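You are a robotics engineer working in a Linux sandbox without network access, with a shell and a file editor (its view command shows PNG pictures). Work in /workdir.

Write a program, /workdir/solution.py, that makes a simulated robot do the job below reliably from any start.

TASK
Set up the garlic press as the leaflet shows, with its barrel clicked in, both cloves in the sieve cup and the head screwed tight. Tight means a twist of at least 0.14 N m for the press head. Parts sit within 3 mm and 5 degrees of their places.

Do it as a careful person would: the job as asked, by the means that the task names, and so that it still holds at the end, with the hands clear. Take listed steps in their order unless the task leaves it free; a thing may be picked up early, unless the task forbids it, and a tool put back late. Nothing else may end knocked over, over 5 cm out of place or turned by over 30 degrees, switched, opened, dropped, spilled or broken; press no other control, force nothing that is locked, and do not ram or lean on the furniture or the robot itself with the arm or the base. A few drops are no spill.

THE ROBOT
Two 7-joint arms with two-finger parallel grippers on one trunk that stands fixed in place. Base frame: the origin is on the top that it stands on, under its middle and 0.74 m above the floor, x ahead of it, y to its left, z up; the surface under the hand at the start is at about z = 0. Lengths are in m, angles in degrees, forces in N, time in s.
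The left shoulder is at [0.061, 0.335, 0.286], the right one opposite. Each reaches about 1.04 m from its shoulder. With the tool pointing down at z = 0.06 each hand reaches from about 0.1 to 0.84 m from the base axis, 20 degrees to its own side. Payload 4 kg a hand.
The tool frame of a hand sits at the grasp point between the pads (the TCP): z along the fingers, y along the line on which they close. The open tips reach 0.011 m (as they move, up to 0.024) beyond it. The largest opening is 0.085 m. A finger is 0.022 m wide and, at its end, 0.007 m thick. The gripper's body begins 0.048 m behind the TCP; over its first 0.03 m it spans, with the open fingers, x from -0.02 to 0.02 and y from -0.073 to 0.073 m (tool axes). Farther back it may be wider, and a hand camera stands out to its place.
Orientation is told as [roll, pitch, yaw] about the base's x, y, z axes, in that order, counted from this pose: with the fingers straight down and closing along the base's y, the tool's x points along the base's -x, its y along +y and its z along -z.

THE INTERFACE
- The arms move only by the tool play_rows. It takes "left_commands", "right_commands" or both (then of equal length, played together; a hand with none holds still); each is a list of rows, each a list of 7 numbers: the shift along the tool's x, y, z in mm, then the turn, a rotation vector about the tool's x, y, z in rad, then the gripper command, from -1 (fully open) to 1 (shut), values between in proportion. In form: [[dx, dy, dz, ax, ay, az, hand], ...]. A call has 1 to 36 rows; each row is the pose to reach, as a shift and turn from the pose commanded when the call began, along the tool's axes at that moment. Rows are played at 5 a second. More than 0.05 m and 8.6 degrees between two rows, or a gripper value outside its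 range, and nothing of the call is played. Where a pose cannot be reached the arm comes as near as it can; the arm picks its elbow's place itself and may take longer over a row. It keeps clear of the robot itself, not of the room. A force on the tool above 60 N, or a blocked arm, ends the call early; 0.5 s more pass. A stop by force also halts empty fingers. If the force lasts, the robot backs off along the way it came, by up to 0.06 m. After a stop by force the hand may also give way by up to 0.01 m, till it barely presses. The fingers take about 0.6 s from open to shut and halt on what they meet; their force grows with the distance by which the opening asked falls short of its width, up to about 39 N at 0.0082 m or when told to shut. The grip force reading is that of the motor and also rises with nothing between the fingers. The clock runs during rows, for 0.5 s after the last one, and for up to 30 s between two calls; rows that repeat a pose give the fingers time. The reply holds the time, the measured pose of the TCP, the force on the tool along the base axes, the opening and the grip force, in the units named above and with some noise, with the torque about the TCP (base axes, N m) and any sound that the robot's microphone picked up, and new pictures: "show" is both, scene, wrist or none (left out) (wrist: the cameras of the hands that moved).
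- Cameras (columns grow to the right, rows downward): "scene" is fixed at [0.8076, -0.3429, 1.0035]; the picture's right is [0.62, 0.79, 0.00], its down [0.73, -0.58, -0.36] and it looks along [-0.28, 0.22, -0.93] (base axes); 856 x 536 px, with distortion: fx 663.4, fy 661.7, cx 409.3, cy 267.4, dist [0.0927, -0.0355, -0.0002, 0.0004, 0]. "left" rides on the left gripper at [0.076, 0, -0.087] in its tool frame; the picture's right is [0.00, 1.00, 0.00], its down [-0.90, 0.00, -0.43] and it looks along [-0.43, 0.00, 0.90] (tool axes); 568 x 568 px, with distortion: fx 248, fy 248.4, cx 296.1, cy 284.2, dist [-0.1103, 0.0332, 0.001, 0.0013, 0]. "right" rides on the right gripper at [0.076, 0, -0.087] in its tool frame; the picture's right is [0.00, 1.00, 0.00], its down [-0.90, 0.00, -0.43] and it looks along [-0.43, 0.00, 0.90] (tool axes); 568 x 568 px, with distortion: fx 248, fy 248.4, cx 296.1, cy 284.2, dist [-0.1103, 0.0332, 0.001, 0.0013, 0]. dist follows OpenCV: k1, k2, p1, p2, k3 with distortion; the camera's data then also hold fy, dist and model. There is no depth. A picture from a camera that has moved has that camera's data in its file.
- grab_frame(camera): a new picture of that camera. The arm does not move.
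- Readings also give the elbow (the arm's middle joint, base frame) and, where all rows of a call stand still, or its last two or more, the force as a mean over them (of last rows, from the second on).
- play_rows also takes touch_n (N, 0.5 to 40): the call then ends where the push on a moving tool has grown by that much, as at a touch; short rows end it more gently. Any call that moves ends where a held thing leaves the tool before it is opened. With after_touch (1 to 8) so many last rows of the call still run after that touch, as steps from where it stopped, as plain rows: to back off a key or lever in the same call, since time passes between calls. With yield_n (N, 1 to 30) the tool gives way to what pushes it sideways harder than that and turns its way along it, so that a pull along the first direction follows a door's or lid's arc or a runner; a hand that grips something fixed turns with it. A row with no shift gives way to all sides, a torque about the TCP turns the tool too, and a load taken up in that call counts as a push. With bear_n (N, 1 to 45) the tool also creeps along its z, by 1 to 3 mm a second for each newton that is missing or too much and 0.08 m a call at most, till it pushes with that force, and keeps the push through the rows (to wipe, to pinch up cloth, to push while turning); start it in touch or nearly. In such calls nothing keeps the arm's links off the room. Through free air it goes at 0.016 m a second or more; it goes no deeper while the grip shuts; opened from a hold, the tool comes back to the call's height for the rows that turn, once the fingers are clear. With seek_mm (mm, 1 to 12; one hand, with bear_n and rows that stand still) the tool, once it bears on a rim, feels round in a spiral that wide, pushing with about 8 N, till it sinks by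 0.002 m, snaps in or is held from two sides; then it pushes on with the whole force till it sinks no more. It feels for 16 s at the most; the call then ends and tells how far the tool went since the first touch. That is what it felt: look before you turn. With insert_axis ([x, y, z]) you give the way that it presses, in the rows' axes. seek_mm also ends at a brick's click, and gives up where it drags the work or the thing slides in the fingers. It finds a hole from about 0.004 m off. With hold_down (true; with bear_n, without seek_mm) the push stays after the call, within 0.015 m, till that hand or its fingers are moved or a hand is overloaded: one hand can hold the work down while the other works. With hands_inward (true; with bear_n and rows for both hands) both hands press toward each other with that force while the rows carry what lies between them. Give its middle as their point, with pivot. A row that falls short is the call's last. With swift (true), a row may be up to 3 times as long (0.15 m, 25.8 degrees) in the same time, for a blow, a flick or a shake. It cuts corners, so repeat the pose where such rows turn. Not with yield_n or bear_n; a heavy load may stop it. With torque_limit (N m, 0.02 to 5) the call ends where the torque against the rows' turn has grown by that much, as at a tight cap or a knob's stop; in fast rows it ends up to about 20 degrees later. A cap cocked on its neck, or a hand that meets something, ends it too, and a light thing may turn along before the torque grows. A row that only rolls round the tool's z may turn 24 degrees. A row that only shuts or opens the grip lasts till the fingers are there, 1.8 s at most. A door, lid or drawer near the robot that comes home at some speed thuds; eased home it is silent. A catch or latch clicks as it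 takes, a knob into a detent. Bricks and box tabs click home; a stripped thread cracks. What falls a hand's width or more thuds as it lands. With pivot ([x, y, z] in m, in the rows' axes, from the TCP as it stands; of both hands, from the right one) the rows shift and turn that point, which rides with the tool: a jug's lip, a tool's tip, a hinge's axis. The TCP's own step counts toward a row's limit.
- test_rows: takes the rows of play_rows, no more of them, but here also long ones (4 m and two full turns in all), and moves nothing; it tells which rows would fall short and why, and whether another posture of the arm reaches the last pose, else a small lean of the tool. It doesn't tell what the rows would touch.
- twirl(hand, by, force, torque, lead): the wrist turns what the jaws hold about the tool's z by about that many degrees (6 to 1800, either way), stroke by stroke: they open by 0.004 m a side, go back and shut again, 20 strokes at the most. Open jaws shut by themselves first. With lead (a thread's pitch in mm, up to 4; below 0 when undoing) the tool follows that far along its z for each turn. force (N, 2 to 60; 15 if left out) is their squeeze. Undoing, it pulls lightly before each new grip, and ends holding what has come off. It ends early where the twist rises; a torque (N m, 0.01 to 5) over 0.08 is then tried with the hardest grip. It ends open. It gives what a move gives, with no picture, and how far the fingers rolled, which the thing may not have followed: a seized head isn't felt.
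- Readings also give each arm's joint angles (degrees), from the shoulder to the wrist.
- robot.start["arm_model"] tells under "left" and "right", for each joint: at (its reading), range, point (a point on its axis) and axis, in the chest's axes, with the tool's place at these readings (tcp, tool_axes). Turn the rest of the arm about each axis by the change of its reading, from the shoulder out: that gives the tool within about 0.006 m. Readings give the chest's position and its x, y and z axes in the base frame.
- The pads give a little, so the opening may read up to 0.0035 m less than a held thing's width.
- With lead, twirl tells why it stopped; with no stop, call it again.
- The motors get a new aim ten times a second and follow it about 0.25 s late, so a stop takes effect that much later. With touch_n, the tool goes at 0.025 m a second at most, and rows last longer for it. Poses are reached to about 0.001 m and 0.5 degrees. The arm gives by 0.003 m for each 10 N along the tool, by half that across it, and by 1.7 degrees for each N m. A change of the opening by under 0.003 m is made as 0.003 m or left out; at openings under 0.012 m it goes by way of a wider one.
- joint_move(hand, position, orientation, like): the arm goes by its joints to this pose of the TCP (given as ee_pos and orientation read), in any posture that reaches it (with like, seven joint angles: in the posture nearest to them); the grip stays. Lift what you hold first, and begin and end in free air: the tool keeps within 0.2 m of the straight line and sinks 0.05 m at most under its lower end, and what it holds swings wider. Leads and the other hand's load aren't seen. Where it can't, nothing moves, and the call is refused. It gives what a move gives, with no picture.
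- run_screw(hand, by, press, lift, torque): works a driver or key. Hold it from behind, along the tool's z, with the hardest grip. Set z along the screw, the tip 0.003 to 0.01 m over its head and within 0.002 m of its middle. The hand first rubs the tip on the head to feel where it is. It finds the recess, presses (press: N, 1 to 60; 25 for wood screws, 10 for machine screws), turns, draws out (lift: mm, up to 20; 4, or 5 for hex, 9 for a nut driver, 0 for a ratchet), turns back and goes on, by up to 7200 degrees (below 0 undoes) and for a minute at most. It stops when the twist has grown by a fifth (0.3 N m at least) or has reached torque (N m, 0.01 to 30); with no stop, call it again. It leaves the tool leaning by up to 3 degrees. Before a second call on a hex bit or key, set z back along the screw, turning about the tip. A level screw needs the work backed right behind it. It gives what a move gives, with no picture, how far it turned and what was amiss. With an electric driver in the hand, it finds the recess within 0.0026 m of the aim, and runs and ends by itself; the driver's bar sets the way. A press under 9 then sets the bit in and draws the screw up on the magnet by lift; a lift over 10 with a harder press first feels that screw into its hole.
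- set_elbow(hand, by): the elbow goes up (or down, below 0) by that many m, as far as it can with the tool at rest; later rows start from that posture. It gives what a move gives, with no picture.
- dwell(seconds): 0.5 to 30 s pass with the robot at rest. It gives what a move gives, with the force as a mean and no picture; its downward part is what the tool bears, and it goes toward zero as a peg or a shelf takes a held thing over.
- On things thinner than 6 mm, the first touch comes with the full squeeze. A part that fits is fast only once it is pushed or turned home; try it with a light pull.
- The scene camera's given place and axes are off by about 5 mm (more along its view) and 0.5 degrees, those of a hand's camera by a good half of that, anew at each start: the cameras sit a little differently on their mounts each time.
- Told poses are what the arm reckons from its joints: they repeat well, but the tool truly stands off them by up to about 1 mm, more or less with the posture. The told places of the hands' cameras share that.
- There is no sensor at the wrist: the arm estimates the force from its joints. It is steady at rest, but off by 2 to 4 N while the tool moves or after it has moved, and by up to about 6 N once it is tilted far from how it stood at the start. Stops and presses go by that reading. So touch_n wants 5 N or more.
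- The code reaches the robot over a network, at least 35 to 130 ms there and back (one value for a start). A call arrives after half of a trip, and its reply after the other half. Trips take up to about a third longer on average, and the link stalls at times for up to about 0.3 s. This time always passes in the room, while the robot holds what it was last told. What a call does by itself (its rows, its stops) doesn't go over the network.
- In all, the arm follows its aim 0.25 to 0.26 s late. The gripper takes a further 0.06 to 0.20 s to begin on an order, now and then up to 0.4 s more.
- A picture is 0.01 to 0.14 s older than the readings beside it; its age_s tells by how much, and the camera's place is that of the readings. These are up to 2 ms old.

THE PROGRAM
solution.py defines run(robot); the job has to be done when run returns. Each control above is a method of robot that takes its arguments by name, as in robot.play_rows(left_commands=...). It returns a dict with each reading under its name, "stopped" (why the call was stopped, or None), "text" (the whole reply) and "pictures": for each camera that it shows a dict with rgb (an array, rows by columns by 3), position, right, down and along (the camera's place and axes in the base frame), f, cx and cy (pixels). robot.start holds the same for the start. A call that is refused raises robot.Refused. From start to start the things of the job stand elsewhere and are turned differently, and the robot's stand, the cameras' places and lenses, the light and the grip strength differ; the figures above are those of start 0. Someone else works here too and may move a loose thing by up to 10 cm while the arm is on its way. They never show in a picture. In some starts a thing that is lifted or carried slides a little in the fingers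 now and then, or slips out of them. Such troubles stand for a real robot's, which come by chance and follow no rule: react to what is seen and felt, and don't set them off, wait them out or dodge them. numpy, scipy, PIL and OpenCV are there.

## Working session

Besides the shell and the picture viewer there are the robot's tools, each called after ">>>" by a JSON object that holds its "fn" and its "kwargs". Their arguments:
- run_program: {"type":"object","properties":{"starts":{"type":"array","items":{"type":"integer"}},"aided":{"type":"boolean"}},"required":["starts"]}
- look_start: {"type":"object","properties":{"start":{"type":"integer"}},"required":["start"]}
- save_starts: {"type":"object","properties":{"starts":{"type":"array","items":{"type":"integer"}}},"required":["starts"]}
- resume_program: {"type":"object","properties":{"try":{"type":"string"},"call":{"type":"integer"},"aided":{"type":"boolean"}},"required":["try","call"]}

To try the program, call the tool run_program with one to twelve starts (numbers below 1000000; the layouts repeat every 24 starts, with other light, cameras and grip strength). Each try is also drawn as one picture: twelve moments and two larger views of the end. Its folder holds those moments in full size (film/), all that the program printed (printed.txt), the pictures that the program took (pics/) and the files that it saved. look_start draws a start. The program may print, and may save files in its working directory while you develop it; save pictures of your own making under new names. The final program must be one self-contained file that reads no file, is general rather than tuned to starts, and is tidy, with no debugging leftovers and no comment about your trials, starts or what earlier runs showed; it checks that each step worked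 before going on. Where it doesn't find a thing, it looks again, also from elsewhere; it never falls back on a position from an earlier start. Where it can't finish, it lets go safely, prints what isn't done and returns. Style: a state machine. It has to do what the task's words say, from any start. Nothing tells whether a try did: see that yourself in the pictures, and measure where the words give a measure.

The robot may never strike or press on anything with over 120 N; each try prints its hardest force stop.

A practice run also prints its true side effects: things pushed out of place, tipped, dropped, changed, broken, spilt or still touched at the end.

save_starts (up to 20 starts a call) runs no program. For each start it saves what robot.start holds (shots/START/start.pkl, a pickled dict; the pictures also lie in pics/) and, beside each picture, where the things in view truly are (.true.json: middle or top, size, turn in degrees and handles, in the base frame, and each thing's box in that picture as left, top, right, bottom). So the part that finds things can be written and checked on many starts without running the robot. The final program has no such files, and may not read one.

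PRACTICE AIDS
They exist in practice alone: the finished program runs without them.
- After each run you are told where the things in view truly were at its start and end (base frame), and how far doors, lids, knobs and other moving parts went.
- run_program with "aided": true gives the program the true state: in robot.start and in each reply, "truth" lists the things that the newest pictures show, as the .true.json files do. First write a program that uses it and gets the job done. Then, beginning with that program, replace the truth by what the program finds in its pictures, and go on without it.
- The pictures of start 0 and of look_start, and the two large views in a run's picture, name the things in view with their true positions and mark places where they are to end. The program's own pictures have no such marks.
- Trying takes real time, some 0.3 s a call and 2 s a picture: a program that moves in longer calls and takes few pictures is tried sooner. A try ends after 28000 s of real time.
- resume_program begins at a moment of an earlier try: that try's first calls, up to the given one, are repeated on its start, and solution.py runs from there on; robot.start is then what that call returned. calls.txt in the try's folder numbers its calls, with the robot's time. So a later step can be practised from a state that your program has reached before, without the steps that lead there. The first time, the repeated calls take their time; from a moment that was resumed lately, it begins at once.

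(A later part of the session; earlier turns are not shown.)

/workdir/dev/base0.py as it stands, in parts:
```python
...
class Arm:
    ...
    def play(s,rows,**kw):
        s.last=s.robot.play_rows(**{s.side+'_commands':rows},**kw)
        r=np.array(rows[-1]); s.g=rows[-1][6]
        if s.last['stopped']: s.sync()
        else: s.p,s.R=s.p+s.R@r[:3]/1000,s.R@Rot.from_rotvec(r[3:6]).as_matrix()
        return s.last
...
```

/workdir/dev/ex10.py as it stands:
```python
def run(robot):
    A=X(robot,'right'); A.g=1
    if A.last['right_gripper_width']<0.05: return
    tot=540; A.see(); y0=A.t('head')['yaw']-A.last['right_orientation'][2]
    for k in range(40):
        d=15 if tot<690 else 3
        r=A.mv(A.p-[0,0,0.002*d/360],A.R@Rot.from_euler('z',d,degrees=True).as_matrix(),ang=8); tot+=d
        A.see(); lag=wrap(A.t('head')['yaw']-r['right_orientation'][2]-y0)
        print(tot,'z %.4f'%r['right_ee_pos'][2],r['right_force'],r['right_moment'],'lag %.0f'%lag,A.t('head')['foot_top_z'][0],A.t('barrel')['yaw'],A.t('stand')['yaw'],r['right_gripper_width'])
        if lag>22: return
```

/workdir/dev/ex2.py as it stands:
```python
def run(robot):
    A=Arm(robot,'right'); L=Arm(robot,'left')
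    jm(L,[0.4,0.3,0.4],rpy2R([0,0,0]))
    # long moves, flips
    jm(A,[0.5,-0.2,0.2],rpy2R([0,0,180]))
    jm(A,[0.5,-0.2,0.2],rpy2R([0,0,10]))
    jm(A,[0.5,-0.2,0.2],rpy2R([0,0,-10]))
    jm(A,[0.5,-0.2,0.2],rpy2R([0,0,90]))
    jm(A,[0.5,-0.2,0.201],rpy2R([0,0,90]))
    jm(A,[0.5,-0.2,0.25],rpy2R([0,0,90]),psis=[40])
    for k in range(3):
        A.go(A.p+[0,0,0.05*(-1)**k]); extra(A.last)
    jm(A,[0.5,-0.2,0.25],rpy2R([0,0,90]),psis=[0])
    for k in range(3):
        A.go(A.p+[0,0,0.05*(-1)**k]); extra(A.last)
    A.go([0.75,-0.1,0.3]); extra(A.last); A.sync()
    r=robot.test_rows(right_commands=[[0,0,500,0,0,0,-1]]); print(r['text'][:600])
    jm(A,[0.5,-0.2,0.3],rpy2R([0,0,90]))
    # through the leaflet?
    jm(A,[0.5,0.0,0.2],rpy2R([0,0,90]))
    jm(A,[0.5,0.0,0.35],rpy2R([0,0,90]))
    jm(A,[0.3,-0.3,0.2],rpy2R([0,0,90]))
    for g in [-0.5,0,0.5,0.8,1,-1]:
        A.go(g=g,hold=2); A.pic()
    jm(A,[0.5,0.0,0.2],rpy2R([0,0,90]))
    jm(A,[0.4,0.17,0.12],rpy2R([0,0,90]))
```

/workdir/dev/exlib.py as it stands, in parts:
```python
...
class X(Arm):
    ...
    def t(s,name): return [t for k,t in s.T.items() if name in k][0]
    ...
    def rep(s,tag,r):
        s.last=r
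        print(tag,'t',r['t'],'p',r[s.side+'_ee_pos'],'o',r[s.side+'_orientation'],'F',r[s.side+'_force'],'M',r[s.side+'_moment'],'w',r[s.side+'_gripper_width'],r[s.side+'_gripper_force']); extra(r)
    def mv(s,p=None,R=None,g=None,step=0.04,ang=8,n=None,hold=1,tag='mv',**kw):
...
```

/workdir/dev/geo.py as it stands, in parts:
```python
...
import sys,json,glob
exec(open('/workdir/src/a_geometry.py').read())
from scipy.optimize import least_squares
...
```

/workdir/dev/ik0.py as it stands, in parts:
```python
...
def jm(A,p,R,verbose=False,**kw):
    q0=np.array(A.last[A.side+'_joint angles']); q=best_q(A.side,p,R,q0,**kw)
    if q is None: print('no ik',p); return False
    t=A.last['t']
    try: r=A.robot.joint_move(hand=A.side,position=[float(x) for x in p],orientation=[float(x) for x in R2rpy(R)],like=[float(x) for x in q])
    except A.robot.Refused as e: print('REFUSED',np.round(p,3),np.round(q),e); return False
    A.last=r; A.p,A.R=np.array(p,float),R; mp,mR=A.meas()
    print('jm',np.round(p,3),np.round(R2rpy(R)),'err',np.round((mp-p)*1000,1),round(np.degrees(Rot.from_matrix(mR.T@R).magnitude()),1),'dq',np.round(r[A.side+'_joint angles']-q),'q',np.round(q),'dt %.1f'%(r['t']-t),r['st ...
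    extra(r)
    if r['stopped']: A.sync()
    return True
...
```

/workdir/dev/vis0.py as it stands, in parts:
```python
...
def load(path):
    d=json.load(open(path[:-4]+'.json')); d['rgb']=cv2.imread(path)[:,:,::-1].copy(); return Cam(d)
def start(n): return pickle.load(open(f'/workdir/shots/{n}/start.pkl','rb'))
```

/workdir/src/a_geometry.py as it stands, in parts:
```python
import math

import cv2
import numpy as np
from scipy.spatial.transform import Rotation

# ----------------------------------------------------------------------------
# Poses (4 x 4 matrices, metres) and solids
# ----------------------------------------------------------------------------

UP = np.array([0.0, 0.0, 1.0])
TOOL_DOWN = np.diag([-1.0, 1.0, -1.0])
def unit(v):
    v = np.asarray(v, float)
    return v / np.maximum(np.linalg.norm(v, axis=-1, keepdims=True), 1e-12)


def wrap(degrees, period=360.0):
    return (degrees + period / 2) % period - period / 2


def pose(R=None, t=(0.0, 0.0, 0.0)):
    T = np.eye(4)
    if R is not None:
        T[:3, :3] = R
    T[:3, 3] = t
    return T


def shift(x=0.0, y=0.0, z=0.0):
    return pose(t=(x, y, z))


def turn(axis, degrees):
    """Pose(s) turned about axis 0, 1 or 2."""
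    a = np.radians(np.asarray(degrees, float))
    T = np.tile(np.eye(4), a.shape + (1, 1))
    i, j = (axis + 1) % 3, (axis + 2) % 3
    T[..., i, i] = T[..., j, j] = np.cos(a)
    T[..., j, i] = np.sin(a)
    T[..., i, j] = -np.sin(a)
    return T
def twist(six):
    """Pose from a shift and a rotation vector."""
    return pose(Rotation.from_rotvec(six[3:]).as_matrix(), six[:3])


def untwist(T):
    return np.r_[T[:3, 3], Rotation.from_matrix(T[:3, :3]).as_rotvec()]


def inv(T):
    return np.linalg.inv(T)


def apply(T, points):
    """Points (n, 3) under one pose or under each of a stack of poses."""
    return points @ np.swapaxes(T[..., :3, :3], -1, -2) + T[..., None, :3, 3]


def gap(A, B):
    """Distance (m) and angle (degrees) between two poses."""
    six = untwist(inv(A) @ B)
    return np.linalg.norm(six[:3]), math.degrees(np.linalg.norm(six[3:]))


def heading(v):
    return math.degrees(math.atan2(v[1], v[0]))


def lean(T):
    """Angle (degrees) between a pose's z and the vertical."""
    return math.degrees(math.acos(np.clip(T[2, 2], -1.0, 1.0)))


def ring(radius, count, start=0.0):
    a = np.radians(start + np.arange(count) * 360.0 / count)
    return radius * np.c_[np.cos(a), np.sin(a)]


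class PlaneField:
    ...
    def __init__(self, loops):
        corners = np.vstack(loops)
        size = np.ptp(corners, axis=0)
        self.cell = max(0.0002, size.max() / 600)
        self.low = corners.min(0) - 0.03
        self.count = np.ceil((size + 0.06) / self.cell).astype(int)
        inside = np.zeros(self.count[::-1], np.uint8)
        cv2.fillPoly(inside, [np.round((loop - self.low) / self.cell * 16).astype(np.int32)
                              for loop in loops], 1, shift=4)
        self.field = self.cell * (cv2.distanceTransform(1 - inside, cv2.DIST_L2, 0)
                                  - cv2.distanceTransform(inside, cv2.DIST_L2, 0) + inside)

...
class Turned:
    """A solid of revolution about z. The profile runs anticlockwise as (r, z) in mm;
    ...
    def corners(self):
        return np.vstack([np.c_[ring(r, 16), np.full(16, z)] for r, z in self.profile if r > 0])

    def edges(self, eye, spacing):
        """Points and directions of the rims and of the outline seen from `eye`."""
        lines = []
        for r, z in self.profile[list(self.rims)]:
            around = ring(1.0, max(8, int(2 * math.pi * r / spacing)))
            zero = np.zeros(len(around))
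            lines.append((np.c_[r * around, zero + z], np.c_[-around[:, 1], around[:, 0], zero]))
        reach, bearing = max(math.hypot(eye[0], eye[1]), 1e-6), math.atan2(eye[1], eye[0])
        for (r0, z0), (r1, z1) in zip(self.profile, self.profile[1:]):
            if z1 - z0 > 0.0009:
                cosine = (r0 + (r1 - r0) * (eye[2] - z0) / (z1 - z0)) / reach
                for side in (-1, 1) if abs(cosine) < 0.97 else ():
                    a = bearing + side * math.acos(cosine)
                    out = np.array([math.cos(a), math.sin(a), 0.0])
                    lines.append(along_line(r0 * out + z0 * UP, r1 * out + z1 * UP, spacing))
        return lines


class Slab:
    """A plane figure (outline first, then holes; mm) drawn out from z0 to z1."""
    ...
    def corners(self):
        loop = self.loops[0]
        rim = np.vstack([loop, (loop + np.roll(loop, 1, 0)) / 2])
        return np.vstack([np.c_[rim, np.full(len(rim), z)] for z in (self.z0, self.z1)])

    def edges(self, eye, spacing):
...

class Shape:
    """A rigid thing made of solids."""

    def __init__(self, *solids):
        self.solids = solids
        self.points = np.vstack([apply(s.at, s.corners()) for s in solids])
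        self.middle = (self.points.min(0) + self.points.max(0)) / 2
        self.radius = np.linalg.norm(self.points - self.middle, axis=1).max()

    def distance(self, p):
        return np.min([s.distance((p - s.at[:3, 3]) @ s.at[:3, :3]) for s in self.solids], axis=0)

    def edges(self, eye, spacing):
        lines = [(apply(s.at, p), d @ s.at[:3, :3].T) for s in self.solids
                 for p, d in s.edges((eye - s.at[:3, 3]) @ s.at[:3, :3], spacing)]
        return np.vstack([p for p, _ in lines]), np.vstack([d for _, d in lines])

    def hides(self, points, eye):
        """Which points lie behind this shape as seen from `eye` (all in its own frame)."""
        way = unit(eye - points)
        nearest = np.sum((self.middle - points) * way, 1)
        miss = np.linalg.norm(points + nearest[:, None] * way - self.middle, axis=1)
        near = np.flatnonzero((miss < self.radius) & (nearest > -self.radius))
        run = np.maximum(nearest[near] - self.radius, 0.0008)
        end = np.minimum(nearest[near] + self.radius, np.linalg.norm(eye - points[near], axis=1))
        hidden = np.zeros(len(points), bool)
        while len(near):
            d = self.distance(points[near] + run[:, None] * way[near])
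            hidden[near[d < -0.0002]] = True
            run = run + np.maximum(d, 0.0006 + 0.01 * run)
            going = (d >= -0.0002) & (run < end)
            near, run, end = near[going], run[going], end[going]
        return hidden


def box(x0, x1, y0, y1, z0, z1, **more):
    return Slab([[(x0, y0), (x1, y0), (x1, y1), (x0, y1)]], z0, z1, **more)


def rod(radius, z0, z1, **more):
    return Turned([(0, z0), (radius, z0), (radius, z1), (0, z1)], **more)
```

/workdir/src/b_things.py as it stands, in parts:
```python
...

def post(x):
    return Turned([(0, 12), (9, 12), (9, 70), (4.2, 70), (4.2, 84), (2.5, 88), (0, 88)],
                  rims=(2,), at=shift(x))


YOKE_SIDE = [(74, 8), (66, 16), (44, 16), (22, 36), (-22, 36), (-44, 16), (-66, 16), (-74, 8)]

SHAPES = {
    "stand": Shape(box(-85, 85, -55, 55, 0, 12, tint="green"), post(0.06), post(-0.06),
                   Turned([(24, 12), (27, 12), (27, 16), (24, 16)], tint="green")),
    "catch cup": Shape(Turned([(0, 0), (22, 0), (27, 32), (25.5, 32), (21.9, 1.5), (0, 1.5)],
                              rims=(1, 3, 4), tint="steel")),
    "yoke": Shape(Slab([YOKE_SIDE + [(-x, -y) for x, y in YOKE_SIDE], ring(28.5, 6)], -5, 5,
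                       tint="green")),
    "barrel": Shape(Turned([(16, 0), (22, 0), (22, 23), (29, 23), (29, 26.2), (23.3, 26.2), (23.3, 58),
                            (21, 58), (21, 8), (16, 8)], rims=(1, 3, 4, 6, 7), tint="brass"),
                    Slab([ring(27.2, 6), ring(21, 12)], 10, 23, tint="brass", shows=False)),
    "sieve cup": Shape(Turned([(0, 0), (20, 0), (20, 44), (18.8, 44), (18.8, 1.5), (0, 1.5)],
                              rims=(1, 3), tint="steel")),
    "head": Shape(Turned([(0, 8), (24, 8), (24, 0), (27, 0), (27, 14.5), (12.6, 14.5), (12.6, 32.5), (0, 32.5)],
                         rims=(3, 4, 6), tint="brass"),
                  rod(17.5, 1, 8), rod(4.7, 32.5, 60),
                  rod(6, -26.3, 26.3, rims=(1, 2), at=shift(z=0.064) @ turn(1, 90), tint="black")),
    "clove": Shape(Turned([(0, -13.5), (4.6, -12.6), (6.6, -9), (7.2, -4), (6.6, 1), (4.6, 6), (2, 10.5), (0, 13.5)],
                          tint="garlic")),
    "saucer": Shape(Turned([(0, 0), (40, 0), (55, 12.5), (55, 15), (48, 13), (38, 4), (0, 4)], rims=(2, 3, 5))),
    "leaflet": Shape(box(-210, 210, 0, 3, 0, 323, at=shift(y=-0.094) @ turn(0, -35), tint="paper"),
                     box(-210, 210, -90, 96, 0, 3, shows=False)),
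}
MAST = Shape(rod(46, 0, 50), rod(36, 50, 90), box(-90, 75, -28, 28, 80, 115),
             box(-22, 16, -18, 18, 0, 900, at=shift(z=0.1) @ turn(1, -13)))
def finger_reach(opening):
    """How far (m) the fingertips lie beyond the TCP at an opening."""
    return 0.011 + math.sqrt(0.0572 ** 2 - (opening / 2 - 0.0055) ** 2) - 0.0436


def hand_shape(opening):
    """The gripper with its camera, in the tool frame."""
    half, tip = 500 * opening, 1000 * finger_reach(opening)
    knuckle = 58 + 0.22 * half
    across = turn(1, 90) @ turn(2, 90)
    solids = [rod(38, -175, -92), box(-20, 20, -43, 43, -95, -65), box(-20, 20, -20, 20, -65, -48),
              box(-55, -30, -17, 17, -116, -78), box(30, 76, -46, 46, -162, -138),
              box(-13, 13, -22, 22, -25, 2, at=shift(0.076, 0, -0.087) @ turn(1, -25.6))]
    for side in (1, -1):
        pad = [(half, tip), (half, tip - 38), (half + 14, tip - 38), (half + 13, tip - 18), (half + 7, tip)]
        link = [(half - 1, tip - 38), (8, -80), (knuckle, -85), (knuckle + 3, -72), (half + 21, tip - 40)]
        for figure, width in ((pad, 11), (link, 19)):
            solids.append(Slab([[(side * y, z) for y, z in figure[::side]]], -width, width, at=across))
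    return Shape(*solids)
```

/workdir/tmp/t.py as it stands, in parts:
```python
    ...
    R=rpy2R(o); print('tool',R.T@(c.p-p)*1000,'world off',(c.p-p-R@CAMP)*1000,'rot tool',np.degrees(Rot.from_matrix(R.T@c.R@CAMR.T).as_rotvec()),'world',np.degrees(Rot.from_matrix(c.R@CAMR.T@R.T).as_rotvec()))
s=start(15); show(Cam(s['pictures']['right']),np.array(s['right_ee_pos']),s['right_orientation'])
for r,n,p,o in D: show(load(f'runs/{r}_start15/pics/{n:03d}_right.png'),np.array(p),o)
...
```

```bash
cd /workdir; df -h . | tail -1
python - <<'E'
s=open('src/a_geometry.py').read()
s=s.replace('''import math

import cv2
import numpy as np
from scipy.spatial.transform import Rotation
''','''import math
from collections import Counter, namedtuple
from functools import lru_cache

import cv2
import numpy as np
from scipy.sparse.csgraph import dijkstra
from scipy.spatial.transform import Rotation
''')
s=s.replace('''def shift(x=0.0, y=0.0, z=0.0):
    return pose(t=(x, y, z))
''','''def shift(x=0.0, y=0.0, z=0.0):
    return pose(t=(x, y, z))


def raised(T, height):
    return shift(z=height) @ T


def backed(T, distance):
    """A tool pose drawn back along its own fingers."""
    return T @ shift(z=-distance)
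''')
s=s.replace('''def heading(v):''','''def between(A, B, count):
    """`count` poses on the straight way from A to B, ending with B."""
    six = untwist(inv(A) @ B)
    return np.array([A @ twist(six * (i + 1) / count) for i in range(count)])


def heading(v):''')
s=s.replace('''    """Angle (degrees) between a pose's z and the vertical."""
    return math.degrees(math.acos(np.clip(T[2, 2], -1.0, 1.0)))''','''    """Angle (degrees) between the z of a pose, or of each of a stack, and the vertical."""
    return np.degrees(np.arccos(np.clip(T[..., 2, 2], -1.0, 1.0)))''')
s=s.replace('''        self.cell = max(0.0002, size.max() / 600)''','''        self.cell = max(0.0002, size.max() / 700)''')
s=s.replace('''        return np.vstack([np.c_[ring(r, 16), np.full(16, z)] for r, z in self.profile if r > 0])
''','''        return np.vstack([np.c_[ring(r, 24), np.full(24, z)] for r, z in self.profile])

    def draw(self, canvas, pixels, value):
        circles = pixels(self.corners()).reshape(-1, 24, 2)
        for i in np.flatnonzero(np.diff(self.profile[:, 1]) > 0):
            cv2.fillConvexPoly(canvas, cv2.convexHull(np.vstack(circles[i:i + 2])), value, shift=4)
''')
s=s.replace("if z1 - z0 > 0.0009:","if z1 - z0 > 0.0005:")
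s=s.replace('''        loop = self.loops[0]
        rim = np.vstack([loop, (loop + np.roll(loop, 1, 0)) / 2])
        return np.vstack([np.c_[rim, np.full(len(rim), z)] for z in (self.z0, self.z1)])
''','''        return np.vstack([np.insert(self.loops[0], 2, z, 1) for z in (self.z0, self.z1)])

    def draw(self, canvas, pixels, value):
        for z in np.linspace(self.z0, self.z1, 3):
            cv2.fillPoly(canvas, [pixels(np.insert(loop, 2, z, 1)) for loop in self.loops], value, shift=4)
''')
a=s.index('class Shape:'); b=s.index('def box(')
s=s[:a]+'''class Shape:
    """A rigid thing made of solids."""

    def __init__(self, *solids):
        self.solids = solids
        self.points = np.vstack([apply(s.at, s.corners()) for s in solids])
        self.low, self.high = self.points.min(0), self.points.max(0)
        self.middle = (self.low + self.high) / 2
        self.radius = np.linalg.norm(self.points - self.middle, axis=1).max()

    def distance(self, p):
        return np.min([s.distance((p - s.at[:3, 3]) @ s.at[:3, :3]) for s in self.solids], axis=0)

    @lru_cache(None)
    def skin(self, spacing):
        """Points all over the surface."""
        steps = [np.arange(low - 0.7 * spacing, high + spacing, spacing) for low, high in zip(self.low, self.high)]
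        grid = np.stack(np.meshgrid(*steps), -1).reshape(-1, 3)
        d = self.distance(grid)
        points = grid[(d > 0) & (d <= spacing)]
        for _ in range(2):
            slope = np.stack([self.distance(points + e) - self.distance(points - e) for e in 0.001 * np.eye(3)], 1)
            points = points - unit(slope) * self.distance(points)[:, None]
        return points

    def edges(self, eye, spacing):
        """Points and directions of the edges that can be seen from `eye`."""
        lines = [(apply(s.at, p), d @ s.at[:3, :3].T) for s in self.solids
                 for p, d in s.edges((eye - s.at[:3, 3]) @ s.at[:3, :3], spacing)]
        points, directions = np.vstack([p for p, _ in lines]), np.vstack([d for _, d in lines])
        seen = ~self.hides(points, eye, -0.0002)
        return points[seen], directions[seen]

    def hides(self, points, eye, margin):
        """Which points lie behind this shape, grown by `margin`, as seen from `eye`."""
        way = unit(eye - points)
        nearest = np.sum((self.middle - points) * way, 1)
        miss = np.linalg.norm(points + nearest[:, None] * way - self.middle, axis=1)
        radius = self.radius + margin
        near = np.flatnonzero((miss < radius) & (nearest > -radius))
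        run = np.maximum(nearest[near] - radius, 0.0008)
        end = np.minimum(nearest[near] + radius, np.linalg.norm(eye - points[near], axis=1) - 0.02)
        hidden = np.zeros(len(points), bool)
        least = 0.0005
        while len(near):
            d = self.distance(points[near] + run[:, None] * way[near]) - margin
            hidden[near[d < 0]] = True
            run, least = run + np.maximum(d, least), least * 1.06
            going = (d >= 0) & (run < end)
            near, run, end = near[going], run[going], end[going]
        return hidden


'''+s[b:]
open('src/a_geometry.py','w').write(s)
E
cat > src/c_arm.py <<'E'


# ----------------------------------------------------------------------------
# The arms
# ----------------------------------------------------------------------------

class Trouble(Exception):
    """A step went wrong in a way that another attempt may put right."""


class Dropped(Trouble):
    """The held thing has left the fingers."""


def euler_zyz(R):
    return np.degrees(np.stack([np.arctan2(R[..., 1, 2], R[..., 0, 2]), np.arccos(np.clip(R[..., 2, 2], -1, 1)),
                                np.arctan2(R[..., 2, 1], -R[..., 2, 0])], -1))


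class Chain:
    """Kinematics of one arm; joint angles are in degrees and come in stacks."""

    UPPER, FORE, HAND = 0.4208, 0.3143, 0.3095
    SWIVELS = np.radians([0, -15, 15, -30, 30, -50, 50, -70, 70])

    def __init__(self, start, side):
        model = start["arm_model"][side]
        chest = pose(np.transpose(start["chest axes"]), start["chest position"])
        self.zero = np.array(model["at"])
        self.low, self.high = np.transpose(model["range"])
        self.points = apply(chest, np.array(model["point"]))
        self.axes = unit(np.array(model["axis"]) @ chest[:3, :3].T)
        self.tool = chest @ pose(Rotation.from_matrix(np.transpose(model["tool_axes"])).as_matrix(), model["tcp"])
        self.shoulder = np.r_[self.points[0, :2], self.points[1, 2]]
        self.sense = np.sign(self.axes[0, 2])
        self.cross = np.cross(np.eye(3), self.axes[:, None])

    def forward(self, q):
        """Tool poses, and a point on each joint's axis with that axis."""
        a = np.radians(q - self.zero)[..., None, None]
        steps = np.tile(np.eye(4), q.shape + (1, 1))
        steps[..., :3, :3] += np.sin(a) * self.cross + (1 - np.cos(a)) * (self.cross @ self.cross)
        steps[..., :3, 3] = self.points - (steps[..., :3, :3] @ self.points[..., None])[..., 0]
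        for j in range(1, 7):
            steps[:, j] = steps[:, j - 1] @ steps[:, j]
        turned = steps[..., :3, :3]
        return (steps[:, 6] @ self.tool, (turned @ self.points[..., None])[..., 0] + steps[..., :3, 3],
                (turned @ self.axes[..., None])[..., 0])

    def solve(self, targets, q, rounds=12):
        """The postures nearest to q that reach the targets, and which of them do."""
        for _ in range(rounds):
            T, points, axes = self.forward(q)
            miss = np.c_[targets[:, :3, 3] - T[:, :3, 3],
                         Rotation.from_matrix(targets[:, :3, :3] @ T[:, :3, :3].swapaxes(1, 2)).as_rotvec()]
            reached = np.linalg.norm(miss * [1, 1, 1, 0.1, 0.1, 0.1], axis=1) < 0.0003
            if reached.all():
                break
            J = np.concatenate([np.cross(axes, T[:, None, :3, 3] - points), axes], 2)
            step = np.degrees(J @ np.linalg.solve(J.swapaxes(1, 2) @ J + 1e-4 * np.eye(6), miss[..., None]))[..., 0]
            step /= np.maximum(1, np.abs(step).max(1, keepdims=True) / 15)
            q = np.clip(q + step, self.low + 3, self.high - 3)
        return q, reached

    def follow(self, q, *targets):
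        """Postures along straight ways from posture q through the targets, or None."""
        way, T = [q[None]], self.forward(q[None])[0][0]
        for target in targets:
            distance, angle = gap(T, target)
            for T in between(T, target, 1 + int(distance / 0.012 + angle / 12)):
                q, reached = self.solve(T[None], way[-1])
                if not reached[0] or np.abs(q - way[-1]).max() > 20:
                    return None
                way.append(q)
        return np.vstack(way)

    def postures(self, targets):
        """Rough postures for the targets: the number of the target of each, and the angles."""
        wrist = targets[:, :3, 3] - self.HAND * targets[:, :3, 2] - self.shoulder
        span = np.linalg.norm(wrist, axis=1)
        which = np.flatnonzero((span > 0.245) & (span < 0.733))
        wrist, span = wrist[which, None], span[which, None, None]
        out = wrist / span
        above = unit(UP - out * out[..., 2:])
        aside = np.cos(self.SWIVELS)[:, None] * above + np.sin(self.SWIVELS)[:, None] * np.cross(above, out)
        along = (self.UPPER ** 2 - self.FORE ** 2 + span ** 2) / (2 * span)
        elbow = along * out + np.sqrt(self.UPPER ** 2 - along ** 2) * aside
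        upper, fore = elbow / self.UPPER, (wrist - elbow) / self.FORE
        hinge = unit(np.cross(upper, fore))
        bend = np.degrees(np.arccos(np.sum(upper * fore, -1, keepdims=True)))
        first = euler_zyz(np.stack([np.cross(hinge, upper), hinge, upper], -1))
        last = euler_zyz(np.stack([np.cross(hinge, fore), hinge, fore], -2) @ targets[which, None, :3, :3] * [-1, -1, 1])
        s = self.sense
        q = np.array([np.concatenate([a, bend, b], -1) for a in (first, first * [1, -1, 1] + [180, 0, 180])
                      for b in (last, last * [1, -1, 1] + [180, 0, 180])])
        q = wrap(q * [s, 1, -s, 1, -s, 1, -s]).reshape(-1, 7)
        which = np.tile(np.repeat(which, len(self.SWIVELS)), 4)
        allowed = np.all((q > self.low + 3) & (q < self.high - 3), 1)
        return which[allowed], q[allowed]

    def strain(self, q):
        """How awkward postures are: twisted, near a joint's end or near a singularity."""
        room = np.minimum(q - self.low, self.high - q)
        return (np.sum((q * [1 / 150, 0, 1 / 70, 0, 1 / 110, 0, 1 / 300]) ** 2, 1)
                + np.sum(np.maximum(0, 1 - room / [25, 15, 25, 18, 25, 15, 30]) ** 2, 1) * 3
                + np.maximum(0, 1 - np.abs(q[:, 5]) / 20) ** 2)

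    def balls(self, T, joints):
        """Centres of the balls that cover the arm and its hand; their radii are BALLS."""
        shoulder = np.broadcast_to(self.shoulder, joints[:, 0].shape)
        corners = [shoulder * [1, 1, 0.2], shoulder, joints[:, 3], joints[:, 5], T[:, :3, 3] - 0.175 * T[:, :3, 2]]
        links = [a + (b - a) * (i + 1) / count for a, b, count in zip(corners, corners[1:], (4, 8, 6, 3))
                 for i in range(count)]
        return np.concatenate([np.stack(links, 1), apply(T, HAND_BALLS[:, :3])], 1)


HAND_BALLS = np.array([(0, 0, -0.125, 0.05), (0, 0.03, -0.065, 0.05), (0, -0.03, -0.065, 0.05), (0, 0.03, -0.01, 0.035),
                       (0, -0.03, -0.01, 0.035), (0.055, 0.02, -0.15, 0.036), (0.055, -0.02, -0.15, 0.036),
                       (0.08, 0, -0.097, 0.03)])
BALLS = np.r_[[0.055] * 3, 0.065, [0.052] * 7, 0.06, [0.048] * 5, 0.052, [0.043] * 3, HAND_BALLS[:, 3]]
LINKS = len(BALLS) - len(HAND_BALLS)
WIDE = 0.085


class Arm:
    """One arm with its gripper and camera, and what it last reported."""

    def __init__(self, robot, side, ear):
        self.robot, self.side, self.ear = robot, side, ear
        self.chain = Chain(robot.start, side)
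        self.read(robot.start)
        self.aim, self.asked = self.T, WIDE
        self.mount = inv(self.T) @ camera_pose(robot.start["pictures"][side])
        self.calibrated = False
        self.load, self.hold = None, None

    def read(self, reply):
        side = self.side + "_"
        turned = Rotation.from_euler("xyz", reply[side + "orientation"], degrees=True).as_matrix()
        self.T = pose(turned @ TOOL_DOWN, reply[side + "ee_pos"])
        self.q = np.array(reply[side + "joint angles"], float)
        self.opening, self.squeeze = reply[side + "gripper_width"], reply[side + "gripper_force"]

    def call(self, control, aim, **arguments):
        """Use a control that moves the arm. Returns whether a touch or a twist ended it."""
        try:
            reply = getattr(self.robot, control)(**arguments)
        except self.robot.Refused as refusal:
            raise Trouble(f"a move of the {self.side} arm was refused: {refusal}") from None
        self.read(reply)
        self.ear(reply["text"])
        stop = reply["stopped"] or ""
        short = "out of reach" in reply["text"]
        self.aim = self.T if stop or short or aim is None else aim
        if self.load:
            self.load.T = self.T @ self.hold
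        if "left the tool" in stop:
            raise Dropped("it slipped out of the fingers")
        if short or stop and "asked" not in stop:
            raise Trouble(f"the {self.side} arm stopped short: {stop or 'out of reach'}")
        return bool(stop)

    def move(self, target, pace=0.025, spin=6.0, rest=1, **feel):
        """Go straight to a pose, by at most `pace` (m) and `spin` (degrees) a row."""
        distance, angle = gap(self.aim, target)
        count = max(1, math.ceil(max(distance / pace, angle / spin)))
        way = list(between(self.aim, target, count)) + [target] * rest
        for first in range(0, len(way), 36):
            part = way[first:first + 36]
            rows = [[*map(float, untwist(inv(self.aim) @ T) * [1000, 1000, 1000, 1, 1, 1]), 1 - 2 * self.asked / WIDE]
                    for T in part]
            if self.call("play_rows", None if "bear_n" in feel else part[-1], **{self.side + "_commands": rows}, **feel):
                return True
        return False

    def settle(self, target):
        """Go to a pose in free air and take out what the arm falls short by."""
        self.move(target)
        distance, angle = gap(self.T, target)
        if distance > 0.0004 or angle > 0.4:
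            self.move(self.aim @ inv(self.T) @ target)

    def jaws(self, opening):
        self.asked = float(np.clip(opening, 0.0, WIDE))
        self.move(self.aim, rest=2)

    def swing(self, q):
        """Go by the joints to a posture."""
        target = self.chain.forward(q[None])[0][0]
        angles = Rotation.from_matrix(target[:3, :3] @ TOOL_DOWN).as_euler("xyz", degrees=True)
        self.call("joint_move", target, hand=self.side, position=target[:3, 3].tolist(),
                  orientation=angles.tolist(), like=q.tolist())
        if gap(self.T, target)[0] > 0.01:
            raise Trouble(f"the {self.side} arm did not arrive")
E
cat > src/d_room.py <<'E'


# ----------------------------------------------------------------------------
# What stands where, and how to get round it
# ----------------------------------------------------------------------------

class Thing:
    def __init__(self, name, kind=None):
        self.name, self.kind = name, kind or name
        self.shape = SHAPES[self.kind]
        self.T = None           # its pose as last seen
        self.doubt = 0.0        # how far (m) that pose may be off
        self.lost = True
        self.seated = False

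    def middle(self):
        return apply(self.T, self.shape.middle[None])[0]


@lru_cache(None)
def hand_points(millimetres):
    """Points on the gripper: close together on the fingers, farther apart behind them."""
    shape = hand_shape(millimetres)
    fine, coarse = shape.skin(0.006), shape.skin(0.014)
    return np.vstack([fine[fine[:, 2] > -0.022], coarse[coarse[:, 2] <= -0.022]])


def tool_points(opening, load=None, hold=None):
    points = hand_points(round(1000 * opening))
    return np.vstack([points, apply(hold, load.shape.skin(0.009))]) if load else points


def distances(shape, T, points):
    """Distances of points from a shape; exact only where they come near it."""
    local = (points - T[:3, 3]) @ T[:3, :3]
    d = np.linalg.norm(np.maximum(np.maximum(shape.low - local, local - shape.high), 0), axis=-1)
    near = d < 0.09
    d[near] = shape.distance(local[near])
    return d


class Room:
    """The table with the things on it, the robot, and the space that the arms keep to."""

    REACH = np.array([(-0.2, -0.53), (0.72, 0.47)])
    PARKED = np.array([0.0, -15, 0, 65, 0, 110, 0])

    def __init__(self, arms):
        self.arms = arms
        self.things = {name: Thing(name) for name in SHAPES if name != "clove"}
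        self.things.update({name: Thing(name, "clove") for name in ("first clove", "second clove")})
        self.random = np.random.default_rng(0)

    def known(self, skip=()):
        return [t for t in self.things.values() if t.T is not None and t not in skip]

    def bounds(self):
        """The space round the robot, widened where things of the job stand."""
        places = [t.middle()[:2] + side for t in self.known() if t.kind != "leaflet" for side in (-0.13, 0.13)]
        corners = np.vstack([self.REACH, *places])
        return corners.min(0), corners.max(0)

    def tool_gaps(self, tools, points, skip=()):
        """For each tool pose, how far the points that ride with it keep from the table and the things."""
        gaps = (tools[:, 2, :3] @ points.T).min(1) + tools[:, 2, 3]
        middle = (points.min(0) + points.max(0)) / 2
        radius, centres = np.linalg.norm(points - middle, axis=1).max(), apply(tools, middle[None])[:, 0]
        for thing in self.known(skip):
            near = np.flatnonzero((distances(thing.shape, thing.T, centres) < radius + 0.035) & (gaps > 0))
            if len(near):
                local = apply(inv(thing.T) @ tools[near], points)
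                rows, columns = np.nonzero(np.all((local > thing.shape.low - 0.035) & (local < thing.shape.high + 0.035), 2))
                np.minimum.at(gaps, near[rows], thing.shape.distance(local[rows, columns]) - thing.doubt)
        return gaps

    def arm_gaps(self, arm, q, skip=()):
        """For each posture, how far the arm keeps from the room, the things and the rest of the robot."""
        balls = arm.chain.balls(*arm.chain.forward(q)[:2])
        other, = (a for a in self.arms if a is not arm)
        others = other.chain.balls(*other.chain.forward(other.q[None])[:2])[0]
        low, high = self.bounds()
        gaps = np.minimum(np.minimum(balls[..., :2] - low, high - balls[..., :2]).min(2),
                          distances(MAST, np.eye(4), balls) - 0.005)
        gaps = np.minimum(gaps, (np.linalg.norm(balls[:, :, None] - others, axis=3) - BALLS).min(2) - 0.02)
        own = np.linalg.norm(balls[:, LINKS - 2:, None] - balls[:, None, :9], axis=3) - BALLS[:9]
        gaps[:, LINKS - 2:] = np.minimum(gaps[:, LINKS - 2:], own.min(2))
        links = balls[:, 4:LINKS]
        beneath = np.min([links[..., 2]] + [distances(t.shape, t.T, links) - t.doubt for t in self.known(skip)], 0)
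        gaps[:, 4:LINKS] = np.minimum(gaps[:, 4:LINKS], beneath)
        return (gaps - BALLS)[:, 4:].min(1)

    def is_clear(self, arm, way, points, margin, skip=()):
        """Whether the arm may go through these postures."""
        return (way is not None and self.arm_gaps(arm, way, skip).min() > 0.01
                and self.tool_gaps(arm.chain.forward(way)[0], points, skip).min() > margin)

    def postures(self, arm, targets, near=None, costs=0.0, skip=(), each=2):
        """Postures that reach one of the tool poses, the best first: (cost, number of the pose, angles)."""
        which, q = arm.chain.postures(targets)
        cost = arm.chain.strain(q) + np.broadcast_to(costs, len(targets))[which]
        if near is not None:
            cost += np.abs(q - near).max(1) / 200 + np.abs(q - near).sum(1) / 600
        given = Counter()
        order = np.argsort(cost)
        while len(order):
            batch, order = order[:120], order[120:]
            exact, reached = arm.chain.solve(targets[which[batch]], q[batch])
            for i in np.flatnonzero(reached & (self.arm_gaps(arm, exact, skip) > 0.02)):
                number = which[batch[i]]
                given[number] += 1
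                if given[number] <= each:
                    yield cost[batch[i]], number, exact[i]
            order = order[np.array([given[number] < each for number in which[order]], bool)]

    def route(self, arm, goal):
        """Postures to swing through to a goal. A load is carried as low as is safe."""
        chain, points, skip = arm.chain, tool_points(arm.opening, arm.load, arm.hold), (arm.load,)

        def spare(q):
            return np.minimum(self.arm_gaps(arm, q, skip) - 0.015,
                              self.tool_gaps(chain.forward(q)[0], points, skip) - 0.02)

        def heights(T):
            return (T[:, 2, :3] @ points.T).min(1) + T[:, 2, 3]

        shares, levels = (a.ravel() for a in np.meshgrid([0, 0.2, 0.4, 0.6, 0.8, 1], [0.04, 0.07, 0.11, 0.15, 0.22, 0.32]))
        seeds = arm.q + shares[:, None] * (goal - arm.q)
        targets = chain.forward(seeds)[0]
        targets[:, 2, 3] += levels - heights(targets)
        nodes = np.vstack([arm.q, goal, chain.solve(targets, seeds)[0]])
        for extra in (0, 120, 400):
            stray = self.random.normal(0, 1, (extra, 7)) * self.random.uniform(5, 50, (extra, 1))
            middles = arm.q + self.random.uniform(0, 1, (extra, 1)) * (goal - arm.q)
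            nodes = np.vstack([nodes, np.clip(middles + stray, chain.low + 5, chain.high - 5)])
            spares = spare(nodes)
            kept = (spares > 0) | (np.arange(len(nodes)) < 2)
            nodes, allowed = nodes[kept], np.minimum(spares[kept] - 0.001, 0)
            height = heights(chain.forward(nodes)[0])
            cost = 1 + np.abs(nodes[:, None] - nodes).max(2) / 20
            if arm.load:
                cost *= 1 + 12 * (height[:, None] + height)
            checked = set()
            for _ in range(250):
                before = dijkstra(cost, indices=1, return_predecessors=True)[1]
                path = [0]
                while path[-1] > 1 or len(path) == 1:
                    path.append(before[path[-1]])
                if path[-1] < 0:
                    break
                for a, b in zip(path, path[1:]):
                    if (a, b) not in checked:
                        checked.add((a, b))
                        way = np.linspace(nodes[a], nodes[b], 3 + int(np.abs(nodes[a] - nodes[b]).sum() / 5))
                        if spare(way).min() < min(allowed[a], allowed[b]):
                            cost[a, b] = cost[b, a] = 0
                            break
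                else:
                    return nodes[path[1:]]
        raise Trouble(f"no free way for the {arm.side} arm")

    def travel(self, arm, goal):
        """Swing to a posture in stretches so short that the tool stays near a straight line."""
        if np.abs(goal - arm.q).max() < 0.5:
            return
        stops = list(self.route(arm, goal))
        while stops:
            track = arm.chain.forward(np.linspace(arm.q, stops[0], 11))[0][:, :3, 3]
            bulge = np.linalg.norm(track - np.linspace(track[0], track[-1], 11), axis=1).max()
            if bulge > 0.12 or track[:, 2].min() < min(track[0, 2], track[-1, 2]) - 0.03:
                stops.insert(0, (arm.q + stops[0]) / 2)
            else:
                arm.swing(stops.pop(0))

    def park(self, arm):
        """Fold the arm up high, out of the way of the other arm and of the scene camera."""
        self.travel(arm, np.r_[self.PARKED[:6], np.clip(arm.q[6], -165, 165)])
E
python - <<'E'
s=open('/workdir/src/b_things.py').read()
a=s.index('def post'); b=s.index('MAST =')
s=s[:a]+'''def post(x):
    return Turned([(0, 15), (9, 15), (9, 70), (4.9, 70), (4.9, 84), (2.9, 88), (0, 88)], rims=(2, 5), at=shift(x))


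YOKE_SIDE = [(74, 8), (66, 16), (44, 16), (22, 36), (-22, 36), (-44, 16), (-66, 16), (-74, 8)]
YOKE_HOLES = [ring(28.5, 6), ring(5.7, 8) + (60, 0), ring(5.7, 8) - (60, 0)]

SHAPES = {
    "leaflet": Shape(box(-210, 210, 0, 3, 0, 323, at=shift(y=-0.094) @ turn(0, -35), tint="pale"),
                     Slab([[(-90, 0), (96, 0), (96, 260)]], -210, 210, at=turn(1, 90) @ turn(2, 90), shows=False)),
    "stand": Shape(box(-84.7, 84.7, -54.7, 54.7, 4.5, 13.7, tint="green"), post(0.06), post(-0.06),
                   box(-82, 82, -52, 52, 0, 15, shows=False), Slab([ring(27, 16), ring(24, 16)], 15, 21, shows=False)),
    "saucer": Shape(Turned([(0, 0), (36, 0), (55, 12.5), (55, 15), (48, 13.5), (35, 4), (0, 4)], rims=(3,), tint="pale")),
    "catch cup": Shape(Turned([(0, 0), (22, 0), (27, 32), (25.5, 32), (20.8, 1.5), (0, 1.5)], rims=(1, 2, 3), tint="pale")),
    "yoke": Shape(Slab([YOKE_SIDE + [(-x, -y) for x, y in YOKE_SIDE], *YOKE_HOLES], -5, 5, tint="green")),
    "barrel": Shape(Turned([(16, 0), (22, 0), (22, 23), (29, 23), (29, 26.2), (23.3, 26.2), (23.3, 58),
                            (21, 58), (21, 3), (16, 3)], rims=(1, 3, 4, 6, 7), tint="brass"),
                    Slab([ring(25.5, 12), ring(21, 12)], 10, 23, tint="brass", shows=False)),
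    "sieve cup": Shape(Turned([(0, 0), (20, 0), (20, 44), (18.8, 44), (18.8, 1.5), (0, 1.5)], rims=(1, 2, 3), tint="pale")),
    "clove": Shape(Turned([(0, -13.5), (4.6, -12.6), (6.6, -9), (7.2, -4), (6.6, 1), (4.6, 6), (2, 10.5), (0, 13.5)],
                          at=turn(1, 90), tint="garlic")),
    "head": Shape(Turned([(0, 11), (24, 11), (24, 0), (27, 0), (27, 14.5), (12.6, 14.5), (12.6, 32.5), (0, 32.5)],
                         rims=(3, 4, 6), tint="brass"),
                  rod(17.5, 1, 11), rod(4.7, 32.5, 60),
                  rod(6, -26.3, 26.3, rims=(1, 2), at=shift(z=0.064) @ turn(1, 90), tint="black")),
}

'''+s[b:]
s=s.replace('''def hand_shape(opening):
    """The gripper with its camera, in the tool frame."""
    half, tip = 500 * opening, 1000 * finger_reach(opening)
''','''@lru_cache(None)
def hand_shape(millimetres):
    """The gripper with its camera, in the tool frame, at an opening."""
    half, tip = millimetres / 2, 1000 * finger_reach(millimetres / 1000)
''')
open('/workdir/src/b_things.py','w').write(s)
E
cat src/b_things.py | tail -28
```

```text
/dev/vda        252G  1.8G   80G   3% /
                  rod(17.5, 1, 11), rod(4.7, 32.5, 60),
                  rod(6, -26.3, 26.3, rims=(1, 2), at=shift(z=0.064) @ turn(1, 90), tint="black")),
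}

MAST = Shape(rod(46, 0, 50), rod(36, 50, 90), box(-90, 75, -28, 28, 80, 115),
             box(-22, 16, -18, 18, 0, 900, at=shift(z=0.1) @ turn(1, -13)))


def finger_reach(opening):
    """How far (m) the fingertips lie beyond the TCP at an opening."""
    return 0.011 + math.sqrt(0.0572 ** 2 - (opening / 2 - 0.0055) ** 2) - 0.0436


@lru_cache(None)
def hand_shape(millimetres):
    """The gripper with its camera, in the tool frame, at an opening."""
    half, tip = millimetres / 2, 1000 * finger_reach(millimetres / 1000)
    knuckle = 58 + 0.22 * half
    across = turn(1, 90) @ turn(2, 90)
    solids = [rod(38, -175, -92), box(-20, 20, -43, 43, -95, -65), box(-20, 20, -20, 20, -65, -48),
              box(-55, -30, -17, 17, -116, -78), box(30, 76, -46, 46, -162, -138),
              box(-13, 13, -22, 22, -25, 2, at=shift(0.076, 0, -0.087) @ turn(1, -25.6))]
    for side in (1, -1):
        pad = [(half, tip), (half, tip - 38), (half + 14, tip - 38), (half + 13, tip - 18), (half + 7, tip)]
        link = [(half - 1, tip - 38), (8, -80), (knuckle, -85), (knuckle + 3, -72), (half + 21, tip - 40)]
        for figure, width in ((pad, 11), (link, 19)):
            solids.append(Slab([[(side * y, z) for y, z in figure[::side]]], -width, width, at=across))
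    return Shape(*solids)
```

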